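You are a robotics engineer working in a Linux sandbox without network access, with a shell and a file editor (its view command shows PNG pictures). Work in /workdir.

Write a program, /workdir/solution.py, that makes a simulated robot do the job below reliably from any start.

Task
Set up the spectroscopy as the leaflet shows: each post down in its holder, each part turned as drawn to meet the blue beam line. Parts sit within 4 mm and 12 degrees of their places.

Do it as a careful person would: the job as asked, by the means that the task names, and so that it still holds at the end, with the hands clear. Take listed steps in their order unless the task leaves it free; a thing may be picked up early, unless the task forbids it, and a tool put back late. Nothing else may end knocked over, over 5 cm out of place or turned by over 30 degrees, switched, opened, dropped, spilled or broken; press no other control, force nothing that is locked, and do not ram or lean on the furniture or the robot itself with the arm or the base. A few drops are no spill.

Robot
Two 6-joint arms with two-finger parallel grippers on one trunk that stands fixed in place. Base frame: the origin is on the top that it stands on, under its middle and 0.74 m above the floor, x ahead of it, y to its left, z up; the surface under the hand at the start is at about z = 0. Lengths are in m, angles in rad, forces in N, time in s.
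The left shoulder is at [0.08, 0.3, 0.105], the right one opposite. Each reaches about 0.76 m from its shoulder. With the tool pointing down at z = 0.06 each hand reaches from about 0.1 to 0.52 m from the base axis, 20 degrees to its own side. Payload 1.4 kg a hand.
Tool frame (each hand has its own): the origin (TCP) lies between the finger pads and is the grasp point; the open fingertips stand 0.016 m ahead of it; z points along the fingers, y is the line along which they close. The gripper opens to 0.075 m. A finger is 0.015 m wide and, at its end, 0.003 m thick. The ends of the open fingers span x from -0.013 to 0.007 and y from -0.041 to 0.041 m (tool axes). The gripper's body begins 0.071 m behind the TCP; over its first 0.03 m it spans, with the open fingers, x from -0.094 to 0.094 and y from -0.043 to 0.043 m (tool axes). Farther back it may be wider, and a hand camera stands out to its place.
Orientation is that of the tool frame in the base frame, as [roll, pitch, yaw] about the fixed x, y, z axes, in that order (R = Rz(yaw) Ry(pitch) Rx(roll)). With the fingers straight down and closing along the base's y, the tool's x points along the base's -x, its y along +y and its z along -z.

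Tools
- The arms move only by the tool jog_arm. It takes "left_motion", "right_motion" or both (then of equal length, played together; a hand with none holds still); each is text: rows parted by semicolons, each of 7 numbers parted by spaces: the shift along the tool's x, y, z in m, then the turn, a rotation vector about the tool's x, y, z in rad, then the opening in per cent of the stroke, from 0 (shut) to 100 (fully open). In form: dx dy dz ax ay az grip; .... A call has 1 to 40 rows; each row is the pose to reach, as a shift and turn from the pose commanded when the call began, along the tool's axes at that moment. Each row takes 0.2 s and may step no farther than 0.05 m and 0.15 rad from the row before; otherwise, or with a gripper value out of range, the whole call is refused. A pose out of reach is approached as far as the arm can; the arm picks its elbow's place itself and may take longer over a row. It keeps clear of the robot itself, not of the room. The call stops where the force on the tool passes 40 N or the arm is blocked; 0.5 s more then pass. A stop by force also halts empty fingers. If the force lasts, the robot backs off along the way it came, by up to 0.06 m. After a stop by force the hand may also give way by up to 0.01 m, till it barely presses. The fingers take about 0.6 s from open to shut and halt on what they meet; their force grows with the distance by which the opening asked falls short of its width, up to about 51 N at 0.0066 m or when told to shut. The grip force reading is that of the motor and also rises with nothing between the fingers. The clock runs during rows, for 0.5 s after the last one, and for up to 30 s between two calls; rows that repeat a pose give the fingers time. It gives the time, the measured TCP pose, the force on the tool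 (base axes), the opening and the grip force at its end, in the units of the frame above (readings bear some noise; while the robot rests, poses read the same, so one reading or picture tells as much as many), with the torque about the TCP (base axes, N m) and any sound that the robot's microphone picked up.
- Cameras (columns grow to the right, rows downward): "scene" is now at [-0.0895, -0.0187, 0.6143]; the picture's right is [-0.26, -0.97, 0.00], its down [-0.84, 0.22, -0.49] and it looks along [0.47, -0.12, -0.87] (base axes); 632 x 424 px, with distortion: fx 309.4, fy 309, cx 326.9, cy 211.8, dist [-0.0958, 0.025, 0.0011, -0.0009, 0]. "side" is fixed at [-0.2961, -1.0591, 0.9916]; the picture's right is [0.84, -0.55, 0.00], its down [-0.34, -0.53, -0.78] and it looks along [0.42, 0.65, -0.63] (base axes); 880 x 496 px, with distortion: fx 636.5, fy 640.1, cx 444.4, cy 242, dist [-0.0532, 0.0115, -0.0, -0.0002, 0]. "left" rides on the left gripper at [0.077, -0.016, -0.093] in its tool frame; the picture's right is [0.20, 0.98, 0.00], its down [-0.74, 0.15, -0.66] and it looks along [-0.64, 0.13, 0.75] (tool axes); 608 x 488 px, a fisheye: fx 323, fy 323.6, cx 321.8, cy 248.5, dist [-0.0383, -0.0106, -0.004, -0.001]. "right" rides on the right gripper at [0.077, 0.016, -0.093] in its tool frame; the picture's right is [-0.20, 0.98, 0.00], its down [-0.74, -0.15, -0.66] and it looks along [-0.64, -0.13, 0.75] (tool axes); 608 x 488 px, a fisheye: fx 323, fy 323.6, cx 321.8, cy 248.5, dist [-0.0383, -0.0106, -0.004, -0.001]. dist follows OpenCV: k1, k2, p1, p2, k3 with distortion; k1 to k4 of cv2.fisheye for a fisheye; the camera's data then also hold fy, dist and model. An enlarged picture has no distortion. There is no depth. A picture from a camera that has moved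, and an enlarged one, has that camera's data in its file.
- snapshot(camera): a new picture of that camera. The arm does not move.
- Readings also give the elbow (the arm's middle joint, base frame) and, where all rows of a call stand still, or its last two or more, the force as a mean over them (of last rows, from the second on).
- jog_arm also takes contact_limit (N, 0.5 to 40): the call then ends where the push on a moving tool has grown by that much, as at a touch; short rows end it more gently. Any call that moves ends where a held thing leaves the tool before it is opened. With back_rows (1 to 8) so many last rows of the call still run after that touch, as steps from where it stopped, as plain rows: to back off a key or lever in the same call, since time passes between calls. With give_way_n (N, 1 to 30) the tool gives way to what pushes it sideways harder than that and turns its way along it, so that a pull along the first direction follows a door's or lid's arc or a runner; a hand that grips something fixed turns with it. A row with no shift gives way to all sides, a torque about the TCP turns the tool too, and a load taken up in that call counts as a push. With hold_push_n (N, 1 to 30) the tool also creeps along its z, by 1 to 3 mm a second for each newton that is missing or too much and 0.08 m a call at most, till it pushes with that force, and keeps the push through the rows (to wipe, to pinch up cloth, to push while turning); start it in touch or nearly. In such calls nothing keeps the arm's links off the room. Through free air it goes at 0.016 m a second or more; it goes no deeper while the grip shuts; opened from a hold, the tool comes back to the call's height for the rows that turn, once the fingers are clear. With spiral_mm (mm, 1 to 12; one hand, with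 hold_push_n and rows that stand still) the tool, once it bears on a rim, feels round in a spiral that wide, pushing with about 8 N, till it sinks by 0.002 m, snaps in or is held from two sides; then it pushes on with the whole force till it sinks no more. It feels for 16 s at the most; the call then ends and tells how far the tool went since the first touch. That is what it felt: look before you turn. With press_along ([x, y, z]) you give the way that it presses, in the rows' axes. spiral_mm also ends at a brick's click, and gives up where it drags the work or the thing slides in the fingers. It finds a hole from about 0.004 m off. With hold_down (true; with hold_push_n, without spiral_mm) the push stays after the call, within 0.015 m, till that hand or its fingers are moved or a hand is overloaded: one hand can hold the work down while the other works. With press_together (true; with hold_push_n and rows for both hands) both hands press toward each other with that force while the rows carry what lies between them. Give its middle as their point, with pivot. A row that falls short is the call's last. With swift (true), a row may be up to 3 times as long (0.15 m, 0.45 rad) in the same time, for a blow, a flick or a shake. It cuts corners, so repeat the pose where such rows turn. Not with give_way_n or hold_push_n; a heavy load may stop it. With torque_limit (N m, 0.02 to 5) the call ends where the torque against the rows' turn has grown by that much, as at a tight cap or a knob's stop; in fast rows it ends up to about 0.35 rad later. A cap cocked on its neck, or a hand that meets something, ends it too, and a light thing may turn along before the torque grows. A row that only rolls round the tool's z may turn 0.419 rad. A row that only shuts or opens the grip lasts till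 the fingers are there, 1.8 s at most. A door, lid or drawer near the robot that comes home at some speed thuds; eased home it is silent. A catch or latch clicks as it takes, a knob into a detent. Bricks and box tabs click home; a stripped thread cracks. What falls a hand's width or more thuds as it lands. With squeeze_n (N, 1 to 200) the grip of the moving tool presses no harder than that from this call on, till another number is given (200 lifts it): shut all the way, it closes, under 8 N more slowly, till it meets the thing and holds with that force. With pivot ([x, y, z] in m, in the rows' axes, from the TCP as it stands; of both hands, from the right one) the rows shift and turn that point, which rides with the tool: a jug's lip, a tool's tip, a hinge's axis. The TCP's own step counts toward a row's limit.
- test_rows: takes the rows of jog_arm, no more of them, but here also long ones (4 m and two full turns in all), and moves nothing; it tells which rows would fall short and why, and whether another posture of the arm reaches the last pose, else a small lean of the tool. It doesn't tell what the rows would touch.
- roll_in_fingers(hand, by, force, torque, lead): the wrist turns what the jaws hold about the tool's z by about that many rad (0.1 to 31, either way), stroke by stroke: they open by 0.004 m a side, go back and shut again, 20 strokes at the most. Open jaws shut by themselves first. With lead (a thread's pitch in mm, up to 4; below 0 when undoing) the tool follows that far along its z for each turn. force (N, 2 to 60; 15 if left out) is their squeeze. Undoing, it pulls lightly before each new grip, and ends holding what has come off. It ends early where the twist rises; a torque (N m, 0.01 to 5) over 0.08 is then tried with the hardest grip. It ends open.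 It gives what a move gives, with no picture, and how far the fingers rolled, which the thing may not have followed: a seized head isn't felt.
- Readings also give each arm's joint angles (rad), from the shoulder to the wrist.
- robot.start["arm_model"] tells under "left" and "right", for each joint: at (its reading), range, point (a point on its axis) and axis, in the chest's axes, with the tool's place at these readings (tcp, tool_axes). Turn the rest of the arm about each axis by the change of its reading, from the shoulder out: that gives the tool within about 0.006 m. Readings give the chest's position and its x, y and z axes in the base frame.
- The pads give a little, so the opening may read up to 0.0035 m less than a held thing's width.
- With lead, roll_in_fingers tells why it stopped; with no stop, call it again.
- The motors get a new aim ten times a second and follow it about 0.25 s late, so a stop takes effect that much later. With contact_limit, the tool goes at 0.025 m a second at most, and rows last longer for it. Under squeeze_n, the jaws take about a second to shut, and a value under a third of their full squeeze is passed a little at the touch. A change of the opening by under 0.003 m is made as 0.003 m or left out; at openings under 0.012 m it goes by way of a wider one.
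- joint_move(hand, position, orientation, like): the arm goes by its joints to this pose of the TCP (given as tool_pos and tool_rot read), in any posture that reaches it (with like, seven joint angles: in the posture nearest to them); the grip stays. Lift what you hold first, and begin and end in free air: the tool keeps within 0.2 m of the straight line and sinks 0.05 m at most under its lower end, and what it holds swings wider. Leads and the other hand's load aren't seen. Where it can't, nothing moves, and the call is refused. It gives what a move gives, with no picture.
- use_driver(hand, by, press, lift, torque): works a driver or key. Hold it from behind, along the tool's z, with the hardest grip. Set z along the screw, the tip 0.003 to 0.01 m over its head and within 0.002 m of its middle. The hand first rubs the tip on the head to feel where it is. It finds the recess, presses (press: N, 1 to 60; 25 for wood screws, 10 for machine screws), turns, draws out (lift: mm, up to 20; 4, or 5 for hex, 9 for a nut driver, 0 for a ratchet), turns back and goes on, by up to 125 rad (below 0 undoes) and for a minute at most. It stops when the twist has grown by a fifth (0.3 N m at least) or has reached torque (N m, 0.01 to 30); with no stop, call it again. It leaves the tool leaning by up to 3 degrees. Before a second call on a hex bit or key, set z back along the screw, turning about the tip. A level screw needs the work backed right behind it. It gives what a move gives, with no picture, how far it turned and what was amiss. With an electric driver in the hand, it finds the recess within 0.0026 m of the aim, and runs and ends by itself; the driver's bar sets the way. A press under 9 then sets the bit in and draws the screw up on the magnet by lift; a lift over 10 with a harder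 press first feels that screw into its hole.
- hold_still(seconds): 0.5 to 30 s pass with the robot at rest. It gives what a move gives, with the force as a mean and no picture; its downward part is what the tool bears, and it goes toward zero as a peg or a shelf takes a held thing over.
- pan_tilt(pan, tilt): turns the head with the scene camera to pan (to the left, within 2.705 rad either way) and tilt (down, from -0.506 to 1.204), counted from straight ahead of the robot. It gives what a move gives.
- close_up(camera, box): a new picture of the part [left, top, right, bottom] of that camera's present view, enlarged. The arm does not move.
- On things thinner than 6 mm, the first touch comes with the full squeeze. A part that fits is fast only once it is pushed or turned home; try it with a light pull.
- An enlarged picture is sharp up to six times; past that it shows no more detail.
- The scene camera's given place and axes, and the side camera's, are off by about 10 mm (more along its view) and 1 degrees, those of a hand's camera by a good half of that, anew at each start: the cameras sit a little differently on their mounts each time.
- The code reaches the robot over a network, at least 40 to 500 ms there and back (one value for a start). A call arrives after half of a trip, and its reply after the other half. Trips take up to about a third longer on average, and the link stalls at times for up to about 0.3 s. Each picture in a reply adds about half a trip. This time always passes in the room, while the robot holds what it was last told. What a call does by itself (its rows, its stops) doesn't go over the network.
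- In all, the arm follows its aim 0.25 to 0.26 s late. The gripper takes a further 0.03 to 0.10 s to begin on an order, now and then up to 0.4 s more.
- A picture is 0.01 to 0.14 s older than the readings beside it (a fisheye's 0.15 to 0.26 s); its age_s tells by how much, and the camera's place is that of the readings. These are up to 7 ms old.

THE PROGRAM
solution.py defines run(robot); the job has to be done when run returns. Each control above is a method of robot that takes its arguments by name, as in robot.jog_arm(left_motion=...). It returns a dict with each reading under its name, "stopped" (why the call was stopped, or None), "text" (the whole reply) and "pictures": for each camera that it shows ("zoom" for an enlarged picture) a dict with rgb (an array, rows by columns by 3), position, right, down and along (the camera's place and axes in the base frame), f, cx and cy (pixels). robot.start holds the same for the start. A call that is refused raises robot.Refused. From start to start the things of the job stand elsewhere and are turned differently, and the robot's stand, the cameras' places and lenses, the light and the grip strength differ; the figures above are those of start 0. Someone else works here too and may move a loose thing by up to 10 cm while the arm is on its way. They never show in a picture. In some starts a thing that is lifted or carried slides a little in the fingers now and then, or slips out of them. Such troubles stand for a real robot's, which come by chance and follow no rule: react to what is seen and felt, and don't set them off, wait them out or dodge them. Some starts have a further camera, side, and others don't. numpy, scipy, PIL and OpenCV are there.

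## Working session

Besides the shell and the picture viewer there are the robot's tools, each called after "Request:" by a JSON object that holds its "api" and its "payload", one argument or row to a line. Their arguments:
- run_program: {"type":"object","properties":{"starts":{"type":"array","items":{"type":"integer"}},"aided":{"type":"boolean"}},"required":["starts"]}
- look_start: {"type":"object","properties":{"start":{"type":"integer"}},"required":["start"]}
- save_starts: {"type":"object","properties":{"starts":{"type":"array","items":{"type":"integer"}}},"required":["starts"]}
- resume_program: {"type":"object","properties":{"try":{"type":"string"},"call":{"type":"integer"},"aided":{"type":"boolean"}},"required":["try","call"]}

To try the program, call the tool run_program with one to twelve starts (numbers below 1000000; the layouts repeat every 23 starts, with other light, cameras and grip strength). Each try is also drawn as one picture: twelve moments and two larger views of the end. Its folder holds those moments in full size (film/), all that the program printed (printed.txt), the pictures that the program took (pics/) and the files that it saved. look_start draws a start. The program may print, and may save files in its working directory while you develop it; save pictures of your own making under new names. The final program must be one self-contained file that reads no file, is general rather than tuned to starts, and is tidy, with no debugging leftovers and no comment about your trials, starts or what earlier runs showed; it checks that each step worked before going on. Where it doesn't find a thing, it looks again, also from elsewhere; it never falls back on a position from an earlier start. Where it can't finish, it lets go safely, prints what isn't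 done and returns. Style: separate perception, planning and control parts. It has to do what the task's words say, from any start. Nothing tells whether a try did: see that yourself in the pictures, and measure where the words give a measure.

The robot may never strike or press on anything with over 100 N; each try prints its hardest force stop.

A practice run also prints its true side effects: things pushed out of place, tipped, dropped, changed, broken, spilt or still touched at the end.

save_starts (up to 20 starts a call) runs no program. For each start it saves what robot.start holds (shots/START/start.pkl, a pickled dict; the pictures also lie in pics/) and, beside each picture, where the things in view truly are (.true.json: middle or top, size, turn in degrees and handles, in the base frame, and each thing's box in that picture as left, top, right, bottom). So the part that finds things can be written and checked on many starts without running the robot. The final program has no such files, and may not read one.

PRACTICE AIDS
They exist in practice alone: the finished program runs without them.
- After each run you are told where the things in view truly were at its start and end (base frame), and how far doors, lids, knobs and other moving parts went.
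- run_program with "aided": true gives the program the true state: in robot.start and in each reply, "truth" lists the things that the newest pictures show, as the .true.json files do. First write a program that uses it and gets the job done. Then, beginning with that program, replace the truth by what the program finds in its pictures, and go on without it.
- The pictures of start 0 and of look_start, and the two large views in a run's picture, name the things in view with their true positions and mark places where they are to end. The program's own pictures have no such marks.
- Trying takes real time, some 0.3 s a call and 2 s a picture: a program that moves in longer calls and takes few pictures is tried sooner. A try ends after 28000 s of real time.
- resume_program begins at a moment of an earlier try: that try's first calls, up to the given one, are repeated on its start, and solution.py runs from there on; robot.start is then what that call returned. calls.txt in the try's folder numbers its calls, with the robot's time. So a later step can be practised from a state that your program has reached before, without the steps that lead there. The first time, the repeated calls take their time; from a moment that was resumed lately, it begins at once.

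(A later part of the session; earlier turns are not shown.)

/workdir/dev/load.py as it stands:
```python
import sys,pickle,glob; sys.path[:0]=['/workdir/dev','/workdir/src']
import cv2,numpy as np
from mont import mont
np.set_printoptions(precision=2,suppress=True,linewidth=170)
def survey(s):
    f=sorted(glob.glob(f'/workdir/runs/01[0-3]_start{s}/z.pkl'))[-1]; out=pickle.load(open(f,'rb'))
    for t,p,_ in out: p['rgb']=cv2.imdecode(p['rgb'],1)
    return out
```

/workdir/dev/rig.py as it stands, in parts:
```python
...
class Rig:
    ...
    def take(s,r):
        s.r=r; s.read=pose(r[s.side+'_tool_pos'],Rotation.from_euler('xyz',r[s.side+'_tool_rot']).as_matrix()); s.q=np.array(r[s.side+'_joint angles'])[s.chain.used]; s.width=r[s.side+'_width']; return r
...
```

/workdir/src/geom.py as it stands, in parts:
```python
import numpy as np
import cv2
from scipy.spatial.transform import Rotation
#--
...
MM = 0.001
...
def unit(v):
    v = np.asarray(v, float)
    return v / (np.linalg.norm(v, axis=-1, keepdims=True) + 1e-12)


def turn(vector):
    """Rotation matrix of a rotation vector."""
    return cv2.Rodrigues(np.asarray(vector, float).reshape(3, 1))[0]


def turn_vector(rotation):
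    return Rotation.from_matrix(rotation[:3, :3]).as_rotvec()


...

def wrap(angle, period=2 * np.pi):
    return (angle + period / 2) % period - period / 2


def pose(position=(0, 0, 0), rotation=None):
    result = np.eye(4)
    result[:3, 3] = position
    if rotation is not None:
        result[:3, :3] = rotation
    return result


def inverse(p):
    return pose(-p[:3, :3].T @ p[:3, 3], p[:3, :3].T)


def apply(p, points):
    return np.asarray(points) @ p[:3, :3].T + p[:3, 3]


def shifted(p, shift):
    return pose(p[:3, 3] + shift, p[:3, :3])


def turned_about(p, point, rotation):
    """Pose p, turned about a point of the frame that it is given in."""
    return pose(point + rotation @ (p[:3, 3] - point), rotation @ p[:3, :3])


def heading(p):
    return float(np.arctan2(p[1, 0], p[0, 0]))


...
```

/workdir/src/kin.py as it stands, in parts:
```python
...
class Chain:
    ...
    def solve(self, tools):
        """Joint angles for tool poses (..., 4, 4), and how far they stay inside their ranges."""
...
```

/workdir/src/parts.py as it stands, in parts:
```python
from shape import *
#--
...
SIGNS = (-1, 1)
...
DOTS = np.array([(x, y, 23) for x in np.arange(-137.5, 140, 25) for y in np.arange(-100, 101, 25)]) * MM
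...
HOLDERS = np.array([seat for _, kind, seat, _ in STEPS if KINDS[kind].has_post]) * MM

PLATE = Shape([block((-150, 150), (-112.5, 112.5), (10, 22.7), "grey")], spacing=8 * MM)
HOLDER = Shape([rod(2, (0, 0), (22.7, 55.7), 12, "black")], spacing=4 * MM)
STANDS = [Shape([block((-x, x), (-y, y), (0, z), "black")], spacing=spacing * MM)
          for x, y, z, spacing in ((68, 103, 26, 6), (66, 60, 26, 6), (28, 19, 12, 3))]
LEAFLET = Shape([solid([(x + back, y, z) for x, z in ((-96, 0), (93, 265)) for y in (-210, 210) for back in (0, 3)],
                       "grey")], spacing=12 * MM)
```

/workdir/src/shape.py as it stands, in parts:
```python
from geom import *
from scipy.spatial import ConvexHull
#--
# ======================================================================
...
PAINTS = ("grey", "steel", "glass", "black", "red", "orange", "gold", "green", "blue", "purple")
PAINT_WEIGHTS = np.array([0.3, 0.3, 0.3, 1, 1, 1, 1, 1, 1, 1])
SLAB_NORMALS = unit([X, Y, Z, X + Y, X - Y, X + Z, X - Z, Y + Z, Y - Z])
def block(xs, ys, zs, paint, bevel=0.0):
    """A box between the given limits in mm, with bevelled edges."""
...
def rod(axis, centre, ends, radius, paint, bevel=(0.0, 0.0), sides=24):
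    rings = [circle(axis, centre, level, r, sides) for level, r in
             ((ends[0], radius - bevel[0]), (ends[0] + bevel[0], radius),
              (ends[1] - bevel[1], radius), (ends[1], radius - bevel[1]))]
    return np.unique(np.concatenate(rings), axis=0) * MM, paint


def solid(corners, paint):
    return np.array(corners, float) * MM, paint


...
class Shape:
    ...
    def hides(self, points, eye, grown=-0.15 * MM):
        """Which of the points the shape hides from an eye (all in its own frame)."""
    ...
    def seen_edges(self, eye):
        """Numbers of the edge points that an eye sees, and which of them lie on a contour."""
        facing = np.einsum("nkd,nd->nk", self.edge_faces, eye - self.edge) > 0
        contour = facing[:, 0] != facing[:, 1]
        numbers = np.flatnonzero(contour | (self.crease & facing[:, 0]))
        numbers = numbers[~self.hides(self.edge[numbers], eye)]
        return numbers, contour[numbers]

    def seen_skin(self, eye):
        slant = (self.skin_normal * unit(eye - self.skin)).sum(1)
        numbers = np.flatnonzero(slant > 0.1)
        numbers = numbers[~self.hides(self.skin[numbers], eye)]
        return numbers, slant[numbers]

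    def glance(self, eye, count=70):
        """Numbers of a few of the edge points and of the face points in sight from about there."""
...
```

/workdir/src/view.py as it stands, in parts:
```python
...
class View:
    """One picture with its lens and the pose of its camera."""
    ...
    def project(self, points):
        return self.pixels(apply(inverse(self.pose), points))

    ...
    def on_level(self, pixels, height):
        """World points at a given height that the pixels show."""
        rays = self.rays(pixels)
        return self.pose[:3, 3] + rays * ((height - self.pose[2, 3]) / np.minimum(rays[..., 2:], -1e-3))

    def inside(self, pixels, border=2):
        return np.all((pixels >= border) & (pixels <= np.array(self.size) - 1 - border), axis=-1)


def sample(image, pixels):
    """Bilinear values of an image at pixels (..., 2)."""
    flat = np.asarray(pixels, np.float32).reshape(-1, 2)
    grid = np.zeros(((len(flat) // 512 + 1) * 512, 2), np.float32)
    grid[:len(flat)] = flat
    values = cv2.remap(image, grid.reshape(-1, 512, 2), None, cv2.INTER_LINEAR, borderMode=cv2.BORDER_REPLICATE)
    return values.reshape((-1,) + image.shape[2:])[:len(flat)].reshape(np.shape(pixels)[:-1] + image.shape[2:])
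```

View /workdir/pics/a.png

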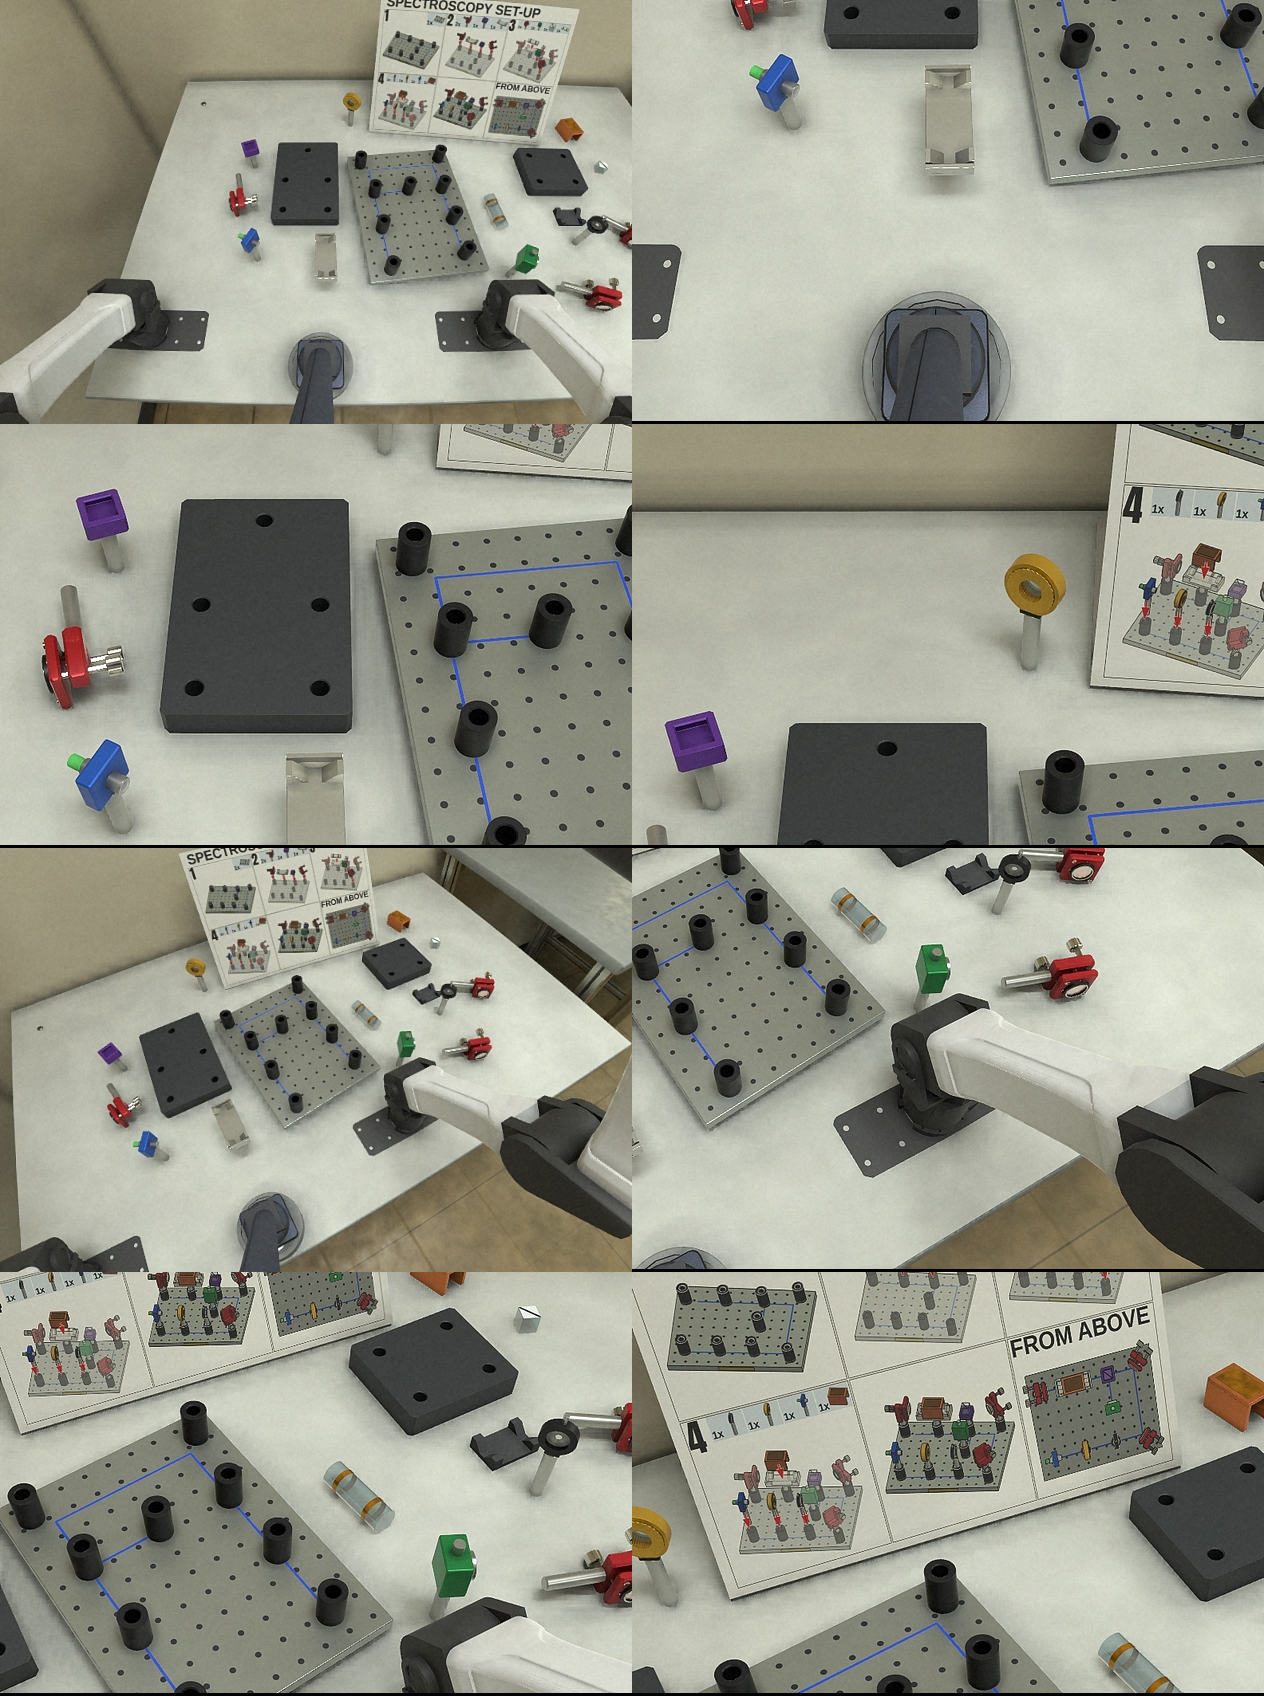

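```bash
cd /workdir; python3 - <<'E'
import re
s=open('src/geom.py').read()
s=s.replace("import numpy as np\nimport cv2\n","from functools import cached_property, lru_cache\nimport numpy as np\nimport cv2\nfrom scipy.optimize import least_squares\nfrom scipy.spatial import ConvexHull, cKDTree\n")
s=s.replace('''def apply(p, points):''','''def nudge(vector):
    """Pose of a shift and a rotation vector, given as six numbers."""
    return pose(vector[:3], turn(vector[3:6]))


def apply(p, points):''')
s=s.replace('''def wrap(angle''','''def spins(count, whole=2 * np.pi):
    """Rotations about z, evenly spread."""
    return [turn(Z * whole * k / count) for k in range(count)]


def wrap(angle''')
open('src/geom.py','w').write(s)
s=open('src/shape.py').read()
s=s.replace("from scipy.spatial import ConvexHull\n","")
s=s.replace("PAINT_WEIGHTS = np.array([0.3, 0.3, 0.3, 1,","PAINT_WEIGHTS = np.array([0.1, 0.3, 0.3, 1,")
open('src/shape.py','w').write(s)
s=open('src/view.py').read()
s=s.replace("from geom import *","from shape import *")
s=s.replace('''

def sample(image, pixels):''','''
    def scale(self, point):
        """Pixels per metre at a point."""
        return self.focal[0] / np.linalg.norm(point - self.pose[:3, 3], axis=-1)

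    @cached_property
    def balanced(self):
        """Colours as shares of the table's white."""
        width, height = self.size
        grid = np.mgrid[4:width:8, 4:height:8].reshape(2, -1).T
        spots, smooth = self.on_level(grid, 0.0), cv2.GaussianBlur(self.rgb.astype(np.float32), (0, 0), 0.8)
        on_table = (np.abs(spots[:, 0] - 0.33) < 0.33) & (np.abs(spots[:, 1]) < 0.7)
        colours = sample(smooth, grid[on_table] if on_table.sum() > 300 else grid) + 1
        bright = colours[colours.min(1) >= 0.45 * np.percentile(colours.min(1), 90)]
        unclipped = bright[bright.max(1) < 248] if (bright.max(1) < 248).mean() > 0.05 else bright
        tint = np.median(unclipped / unclipped.mean(1, keepdims=True), axis=0)
        white = tint * np.percentile((colours / tint).max(1), 90)
        return np.where(smooth.min(2, keepdims=True) > 240, 1, smooth / white).astype(np.float32)

    @cached_property
    def edges(self):
        return edge_tensor(self.rgb, 1.0)

    @lru_cache(maxsize=8)
    def coarse(self, factor):
        """Maps of edges in eight directions and of the paints, that many times smaller."""
        def shrunk(image):
            return cv2.resize(image, None, fx=1 / factor, fy=1 / factor, interpolation=cv2.INTER_AREA)

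        tensor, floor = edge_tensor(shrunk(self.rgb), 0.7)
        lines = []
        for angle in np.arange(8) * np.pi / 8:
            strength = np.maximum(across(tensor, np.float32(np.cos(angle)), np.float32(np.sin(angle))) - floor / 2, 0)
            lines.append(cv2.dilate(strength / (strength + floor + 0.01), cv2.getStructuringElement(1, (3, 3))))
        clutter = cv2.GaussianBlur(np.mean(lines, axis=0), (0, 0), 3)
        maps = [cv2.GaussianBlur(line, (0, 0), 0.7) - 0.5 * clutter for line in lines]
        maps = np.concatenate([maps, paint_fits(shrunk(self.balanced))]).astype(np.float32)
        return np.pad(maps, ((0, 0), (1, 1), (1, 1)))


def sample(image, pixels):''')
s+='''

def edge_tensor(rgb, blur):
    """Products of the colour gradients, and the strength up to which an edge may be mere grain."""
    image = cv2.GaussianBlur(np.log(rgb.astype(np.float32) + 25), (0, 0), blur)
    grey = image.mean(2, keepdims=True)
    image = grey + 1.5 * (image - grey)
    dx, dy = (cv2.Scharr(image, -1, *way, scale=blur / 32) for way in ((1, 0), (0, 1)))
    tensor = np.stack([(dx * dx).sum(2), (dx * dy).sum(2), (dy * dy).sum(2)], -1)
    strength = (tensor[..., 0] + tensor[..., 2])[::3, ::3]
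    return tensor, 1.5 * float(np.sqrt(np.percentile(np.r_[strength[strength > 1e-9], 0], 40))) + 0.004


def across(tensor, nx, ny):
    """Strength of an edge whose normal is (nx, ny)."""
    normal = tensor[..., 0] * nx * nx + 2 * tensor[..., 1] * nx * ny + tensor[..., 2] * ny * ny
    return np.sqrt(np.maximum(3.5 * normal - 2.5 * (tensor[..., 0] + tensor[..., 2]), 0))


def ramp(value, start, end):
    return np.clip((value - start) / (end - start), 0, 1)


def paint_fits(colours):
    """How well balanced colours (rows, columns, 3) fit each of the paints, from 0 to 1."""
    hue, saturation, value = cv2.split(cv2.cvtColor(colours, cv2.COLOR_RGB2HSV))
    vivid = ramp(saturation, 0.25, 0.45) * ramp(saturation * value, 0.06, 0.12)
    dark = ramp(value, 0.48, 0.36) * (1 - vivid)
    plain = (1 - dark) * (1 - vivid)
    fits = dict(grey=plain, steel=1 - vivid - 0.5 * dark, glass=plain, black=dark)
    for paint, (low, high) in dict(red=(-20, 5), orange=(13, 40), gold=(30, 55), green=(105, 160),
                                   blue=(200, 235), purple=(255, 295)).items():
        off = np.abs(wrap(hue - (low + high) / 2, 360)) - (high - low) / 2
        fits[paint] = vivid * ramp(off, 7, 0)
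    return np.stack([fits[paint] for paint in PAINTS])
'''
open('src/view.py','w').write(s)
E
cat > src/fit.py <<'E'
from view import *
from body import *
#--
# ======================================================================
# Perception, part 2: fitting a shape to a picture
# ======================================================================

def hidden(view, points, blockers):
    """Which points lie outside the picture or behind one of the blockers (things, or rows of balls)."""
    eye = view.pose[:3, 3]
    result = ~view.inside(view.project(points))
    rays, depth = unit(points - eye), np.linalg.norm(points - eye, axis=1)
    for blocker in blockers:
        is_thing = isinstance(blocker, Thing)
        balls = np.r_[blocker.centre, blocker.shape.radius + MM][None] if is_thing else blocker
        along = np.clip(rays @ (balls[:, :3] - eye).T, 0, depth[:, None])
        distance = ((balls[:, :3] - eye) ** 2).sum(1) - 2 * along * (rays @ (balls[:, :3] - eye).T) + along ** 2
        behind = (distance < balls[:, 3] ** 2).any(1) & ~result
        if is_thing and behind.any():
            back = inverse(blocker.pose)
            behind[behind] = blocker.shape.hides(apply(back, points[behind]), apply(back, eye), blocker.halo)
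        result |= behind
    return result


class EdgeMatches:
    """For each edge point of a shape in sight, the picture's edges along its normal."""

    def __init__(self, view, shape, where, reach, blockers):
        numbers, contour = shape.seen_edges(apply(inverse(where), view.pose[:3, 3]))
        points = apply(where, shape.edge[numbers])
        pixels = view.project(points)
        tangent = view.project(points + MM * shape.edge_along[numbers] @ where[:3, :3].T) - pixels
        length = np.minimum(np.linalg.norm(tangent, axis=1) / (MM * view.scale(points)), 1)
        weight = length * np.where(contour, 1.0, 0.6 * shape.edge_sharp[numbers])
        keep = (length > 0.2) & ~hidden(view, points, blockers)
        self.in_sight = weight[keep].sum() / (weight.sum() + 1e-9)
        self.points, self.pixels, self.weight = shape.edge[numbers[keep]], pixels[keep], weight[keep]
        self.normal = unit(tangent[keep])[:, ::-1] * (1, -1)
        tensor, floor = view.edges
        steps = np.arange(-np.ceil(reach) - 1, np.ceil(reach) + 1.1)
        spots = self.pixels[:, None] + steps[:, None] * self.normal[:, None]
        profile = across(sample(tensor, spots), self.normal[:, :1], self.normal[:, 1:])
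        before, here, after = profile[:, :-2], profile[:, 1:-1], profile[:, 2:]
        peak = np.maximum(np.where((here > before) & (here >= after), here, 0) - floor, 0)
        bend = np.maximum(2 * here - before - after, 1e-9)
        self.offset = steps[1:-1] + np.clip(0.5 * (after - before) / bend, -0.5, 0.5)
        self.clear, self.strong = peak / (peak + floor), peak / (peak + 0.08)

    def share_met(self, spread, at=0.0):
        met = (self.clear * np.exp(-0.5 * ((self.offset - at) / spread) ** 2)).max(1, initial=0)
        return float(met @ self.weight / (self.weight.sum() + 1e-9))


def pose_error(where, reference, middle):
    """Shift of a shape's middle and its turn, from a reference pose, in the world's axes."""
    return np.r_[apply(where, middle) - apply(reference, middle), turn_vector(where[:3, :3] @ reference[:3, :3].T)]


def belief(reference, shifts, turns, axes=np.eye(3)):
    """A pose that is expected, with its information matrix from the spreads along and about the axes."""
    frame = np.kron(np.eye(2), axes)
    return reference, frame @ np.diag(np.r_[shifts * np.ones(3), turns * np.ones(3)] ** -2.0) @ frame.T


def fit_pose(view, shape, where, beliefs, blockers, reach=4 * MM):
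    """Moves a shape till its edges lie on the picture's. Gives the pose and its information matrix."""
    first = max(reach * view.scale(apply(where, shape.middle)), 2.5)
    for pixel_reach in np.r_[np.geomspace(first, 2, 2 + int(np.log(first / 2) / 0.45)), 2]:
        matches = EdgeMatches(view, shape, where, pixel_reach, blockers)
        spread = pixel_reach / 2.5
        for _ in range(3):
            centre, points = apply(where, shape.middle), apply(where, matches.points)
            pixels = view.project(points + 1e-4 * np.r_[[np.zeros(3)], np.eye(3)][:, None])
            slope = (((pixels[1:] - pixels[0]) * matches.normal).sum(2) / 1e-4).T
            slope = np.c_[slope, np.cross(points - centre, slope)]
            miss = matches.offset - ((pixels[0] - matches.pixels) * matches.normal).sum(1, keepdims=True)
            vote = (matches.clear * (0.15 + matches.strong) * np.exp(-0.5 * (miss / spread) ** 2)) ** 2
            total = vote.sum(1) + 1e-12
            weight = 0.5 * matches.weight * np.sqrt(total) / (np.sqrt(total) + 0.15) / (1 + spread ** 2)
            information = slope.T @ (slope * weight[:, None])
            pull = slope.T @ (weight * (vote * miss).sum(1) / total)
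            for reference, strength in beliefs:
                information = information + strength
                pull = pull - strength @ pose_error(where, reference, shape.middle)
            step = np.linalg.solve(information + np.diag([3e3] * 3 + [5] * 3), pull)
            where = shifted(turned_about(where, centre, turn(step[3:])), step[:3])
    return where, information


def likeness(view, shape, where, blockers):
    """How well the picture bears a pose out, from 0 to 1, and the share of the shape that is in sight."""
    spread = np.clip(0.5 * MM * view.scale(apply(where, shape.middle)), 0.8, 2.0)
    matches = EdgeMatches(view, shape, where, 6 * spread, blockers)
    chance = np.mean([matches.share_met(spread, at * spread) for at in (-5, -3.5, 3.5, 5)])
    edges = max(matches.share_met(spread) - 0.6 * chance, 0) / (1 - 0.6 * chance)
    numbers, slant = shape.seen_skin(apply(inverse(where), view.pose[:3, 3]))
    points = apply(where, shape.skin[numbers])
    weight = slant * PAINT_WEIGHTS[shape.skin_paint[numbers]] * ~hidden(view, points, blockers)
    fits = paint_fits(sample(view.balanced, view.project(points))[None])[shape.skin_paint[numbers], 0,
                                                                         np.arange(len(numbers))]
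    paint = float(fits @ weight / (weight.sum() + 1e-9))
    return edges * paint * ramp(matches.in_sight, 0.05, 0.3), matches.in_sight
E
cat > src/search.py <<'E'
from fit import *
#--
# ======================================================================
# Perception, part 3: searching a picture for a shape
# ======================================================================

def scan(view, shape, turns, spot, grain, steps=7):
    """Tries a shape, lying in each of the turns, at places round a spot on its level.

    Gives (score, pose) for the best place of each turn."""
    turns, eye = np.asarray(turns), view.pose[:3, 3]
    origins = np.c_[spot[:2] - (turns @ shape.middle)[:, :2], spot[2] - (turns[:, 2] @ shape.corners.T).min(1)]
    glances = [shape.glance(rotation.T @ (eye - origin)) for rotation, origin in zip(turns, origins)]
    edges, faces = (np.array(column) for column in zip(*glances))
    count, back = edges.shape[1], turns.swapaxes(1, 2)
    points = np.concatenate([shape.edge[edges], shape.skin[faces]], 1) @ back + origins[:, None]
    factor = max(1.0, 1.3 ** round(np.log(0.5 * grain * view.scale(points.mean((0, 1)))) / np.log(1.3)))
    maps = view.coarse(factor)
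    pixels, by_x, by_y = ((view.project(points + grain * axis) + 0.5) / factor + 1 for axis in (0, X, Y))
    tangent = (view.project(points[:, :count] + MM * shape.edge_along[edges] @ back) + 0.5) / factor + 1
    tangent -= pixels[:, :count]
    direction = np.round(np.arctan2(-tangent[..., 0], tangent[..., 1]) * 8 / np.pi).astype(int) % 8
    layer = np.c_[direction, 8 + shape.skin_paint[faces]] * maps[0].size
    shifts = np.mgrid[-steps:steps + 1, -steps:steps + 1].reshape(2, -1).astype(np.float32)
    index = layer[..., None].astype(np.int32)
    for k, stride, size in ((0, 1, maps.shape[2]), (1, maps.shape[2], maps.shape[1])):
        slopes = np.stack([by_x[..., k] - pixels[..., k], by_y[..., k] - pixels[..., k], pixels[..., k]], -1)
        places = slopes.astype(np.float32) @ np.r_[shifts, np.ones_like(shifts[:1])]
        index = index + np.clip(places, 0, size - 1).astype(np.int32) * np.int32(stride)
    values = maps.ravel().take(index)
    scores = np.maximum(values[:, :count].mean(1), 0) * values[:, count:].mean(1)
    best = scores.argmax(1)
    return [(scores[k, b], pose(origins[k] + grain * np.r_[shifts[:, b], 0], turns[k])) for k, b in enumerate(best)]


def best_guesses(guesses, shape, twins, count):
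    """The best of the scored poses, leaving out those close to a better one."""
    kept = []
    for guess in sorted(guesses, key=lambda g: -g[0])[:40 * count]:
        errors = [pose_error(guess[1] @ twin, other[1], shape.middle) for other in kept for twin in twins]
        if all(np.linalg.norm(e[:3]) > 0.2 * shape.radius or np.linalg.norm(e[3:]) > 0.4 for e in errors):
            kept.append(guess)
            if len(kept) == count:
                break
    return kept


def shows_paint(view, paint, points, radius):
    """Whether the picture has some of that paint (None: some edges) within a radius of each point."""
    maps, reach = view.coarse(2.0), radius * view.scale(points) / 2
    found = maps[8 + PAINTS.index(paint)] > 0.6 if paint else maps[:8].max(0) > 0.35
    sums, pixels = cv2.integral(found.astype(np.uint8)), view.project(points) / 2 + 1
    (left, top), (right, bottom) = (np.clip(pixels + s * reach[:, None], 0, found.shape[::-1]).astype(int).T
                                    for s in SIGNS)
    area = sums[bottom, right] - sums[top, right] - sums[bottom, left] + sums[top, left]
    return area * (radius / reach) ** 2 > 60 * MM ** 2


def board_dots(view, board):
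    """Pixels of the dark dots seen on and about the board, found in a picture as from above."""
    grid = np.mgrid[-140:141:1 / 1.5, -180:181:1 / 1.5][::-1] * MM
    pixels = view.project(apply(board, np.stack([*grid, np.full_like(grid[0], DOTS[0, 2])], -1)))
    flat = sample(np.log(view.rgb.astype(np.float32).mean(2) + 8), pixels)
    disc = cv2.getStructuringElement(cv2.MORPH_ELLIPSE, (17, 17))
    depth = cv2.morphologyEx(cv2.GaussianBlur(flat, (0, 0), 1), cv2.MORPH_CLOSE, disc) - flat
    stats = cv2.connectedComponentsWithStats(((depth > 0.22) & view.inside(pixels)).astype(np.uint8))[2]
    dots = []
    for x, y, width, height, area in stats[1:]:
        if max(25, 0.6 * width * height) < area < 130 and max(width, height) < min(16, 1.6 * min(width, height)):
            patch = np.s_[max(y - 1, 0):y + height + 1, max(x - 1, 0):x + width + 1]
            weight = 1 - np.exp(-depth[patch])
            weight = np.maximum(weight - 0.3 * weight.max(), 0)[..., None]
            dots.append((pixels[patch] * weight).sum((0, 1)) / weight.sum())
    return np.reshape(dots, (-1, 2))


def fit_dots(view, board, reach=7 * MM):
    """The board's pose in the camera's frame and the middle of the dots that gave it, or None."""
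    dots, local = board_dots(view, board), inverse(view.pose) @ board
    if len(dots) < 10:
        return None
    tree, start = cKDTree(dots), local
    for tolerance in (reach, 0.6 * reach, 2.5 * MM, 1.2 * MM, 0.8 * MM):
        points = apply(local, DOTS)
        distance, nearest = tree.query(view.pixels(points))
        met = distance < np.maximum(tolerance * view.focal[0] / np.linalg.norm(points, axis=1), 0.8)
        if met.sum() < 10:
            return None

        def misses(x):
            return np.r_[(view.pixels(apply(start @ nudge(x), DOTS[met])) - dots[nearest[met]]).ravel(), 5 * x]

        local = start @ nudge(least_squares(misses, np.zeros(6), loss="soft_l1", f_scale=0.5,
                                            x_scale=[0.1] * 3 + [1] * 3, max_nfev=12).x)
    on_board = np.all(np.abs(apply(inverse(board), view.on_level(dots, DOTS[0, 2]))[:, :2]) < (0.15, 0.11), axis=1)
    if met.sum() < 0.5 * on_board.sum() or np.linalg.svd(DOTS[met] - DOTS[met].mean(0))[1][1] < 0.06:
        return None
    return local, DOTS[met].mean(0)
E
python3 - <<'E'
s=open('/workdir/src/parts.py').read()
i=s.index('PLATE = ')
s=s[:i]+'''PLATE = Shape([block((-150, 150), (-112.5, 112.5), (10, 22.7), "grey")], spacing=8 * MM)
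HOLDER = Shape([rod(2, (0, 0), (22.7, 55.7), 12, "black")], spacing=4 * MM)
BOARD = Shape(PLATE.pieces + [rod(2, seat / MM, (22.7, 55.7), 12, "black", sides=12) for seat in HOLDERS],
              spacing=5 * MM)
STANDS = [Shape([block((-x, x), (-y, y), (0, z), "black")], spacing=spacing * MM)
          for x, y, z, spacing in ((68, 103, 26, 6), (66, 60, 26, 6), (28, 19, 12, 3))]
LEAFLET = Shape([solid([(x + back, y, z) for x, z in ((-96, 0), (93, 265)) for y in (-210, 210) for back in (0, 3)],
                       "grey")], spacing=12 * MM)


class Thing:
    """A shape at a pose. It hides from a camera what lies within its halo."""

    def __init__(self, shape, where, kind=None, halo=0.8 * MM):
        self.shape, self.pose, self.kind, self.halo = shape, where, kind, halo
        self.information = np.zeros((6, 6))

    @property
    def centre(self):
        return apply(self.pose, self.shape.middle)
'''
open('/workdir/src/parts.py','w').write(s)
E
cat > dev/t1.py <<'E'
from load import *
from search import *
import time
def tr(S):
    out=[]
    for _,_,t in S:
        for o in (t['things'] if isinstance(t,dict) else t) or []:
            if not any(o['name']==p['name'] and o['centre']==p['centre'] for p in out): out.append(o)
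    return out
if __name__=='__main__':
  for s in (13,14,2,20,6,23,27,40,41,42,32,38):
    S=survey(s); T=tr(S); b=[o for o in T if 'board' in o['name']][0]
    v=View(S[0][1]); t=time.time()
    g=[x for sx in (0.24,0.38) for sy in np.arange(-0.35,0.36,0.14) for x in scan(v,BOARD,spins(60),np.array([sx,sy,0]),9*MM)]
    g=best_guesses(g,BOARD,[np.eye(4)],4); t1=time.time()-t; R=[]
    for sc,P in g:
        P,_=fit_pose(v,BOARD,P,[belief(P,0.03,[.03,.03,1])],[],12*MM); R.append((likeness(v,BOARD,P,[])[0],sc,P))
    R.sort(key=lambda r:-r[0]); P=R[0][2]; d=fit_dots(v,P)
    print(s,np.array([r[:2] for r in R]).ravel(),P[:3,3]*1e3,round(np.degrees(heading(P))),b['centre'],b['yaw'],d is not None,'%.1f %.1f'%(t1,time.time()-t))
E
export OMP_NUM_THREADS=1 OPENBLAS_NUM_THREADS=1; cd dev; python3 t1.py
```

```text
13 [0.57 0.44 0.25 0.34 0.14 0.23 0.09 0.23] [ 304.32 -232.15    1.87] -92 [0.31, -0.243, 0.028] -92.0 True 0.3 0.5
14 [0.62 0.47 0.25 0.3  0.17 0.24 0.15 0.25] [242.2   81.35  -4.01] -92 [0.243, 0.077, 0.028] -91.0 True 0.2 0.4
2 [0.64 0.4  0.24 0.25 0.11 0.24 0.08 0.21] [250.61  25.25  28.39] -13 [0.249, 0.017, 0.028] -13.0 True 0.2 0.4
20 [0.55 0.5  0.22 0.32 0.16 0.3  0.1  0.25] [292.87 149.29  10.46] -129 [0.304, 0.15, 0.028] -129.0 True 0.2 0.4
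6 [0.57 0.48 0.27 0.36 0.18 0.28 0.13 0.29] [ 335.   -140.89   -1.05] -90 [0.33, -0.14, 0.028] -90.0 True 0.2 0.3
23 [0.56 0.57 0.22 0.31 0.14 0.26 0.13 0.22] [289.05 -96.34 -11.7 ] 12 [0.283, -0.108, 0.028] 12.0 True 0.2 0.3
27 [0.58 0.44 0.19 0.29 0.18 0.28 0.16 0.29] [349.06 230.17  -2.39] -95 [0.333, 0.228, 0.028] -95.0 True 0.2 0.3
40 [0.56 0.5  0.17 0.3  0.15 0.29 0.14 0.24] [ 310.19 -175.84    4.59] 6 [0.303, -0.183, 0.028] 6.0 True 0.2 0.3
41 [0.6  0.53 0.22 0.29 0.2  0.29 0.18 0.29] [382.65 264.95   9.19] -90 [0.372, 0.256, 0.028] -90.0 True 0.2 0.3
42 [0.67 0.55 0.29 0.38 0.15 0.26 0.06 0.25] [256.65 -82.53  10.84] -90 [0.265, -0.086, 0.028] -89.0 True 0.2 0.4
32 [0.58 0.48 0.25 0.33 0.16 0.23 0.13 0.29] [ 274.72 -153.93    2.71] -81 [0.294, -0.148, 0.028] -81.0 True 0.2 0.4
38 [0.66 0.54 0.26 0.3  0.19 0.27 0.15 0.24] [297.1   76.12  -1.86] -91 [0.307, 0.077, 0.028] -91.0 True 0.2 0.4
```

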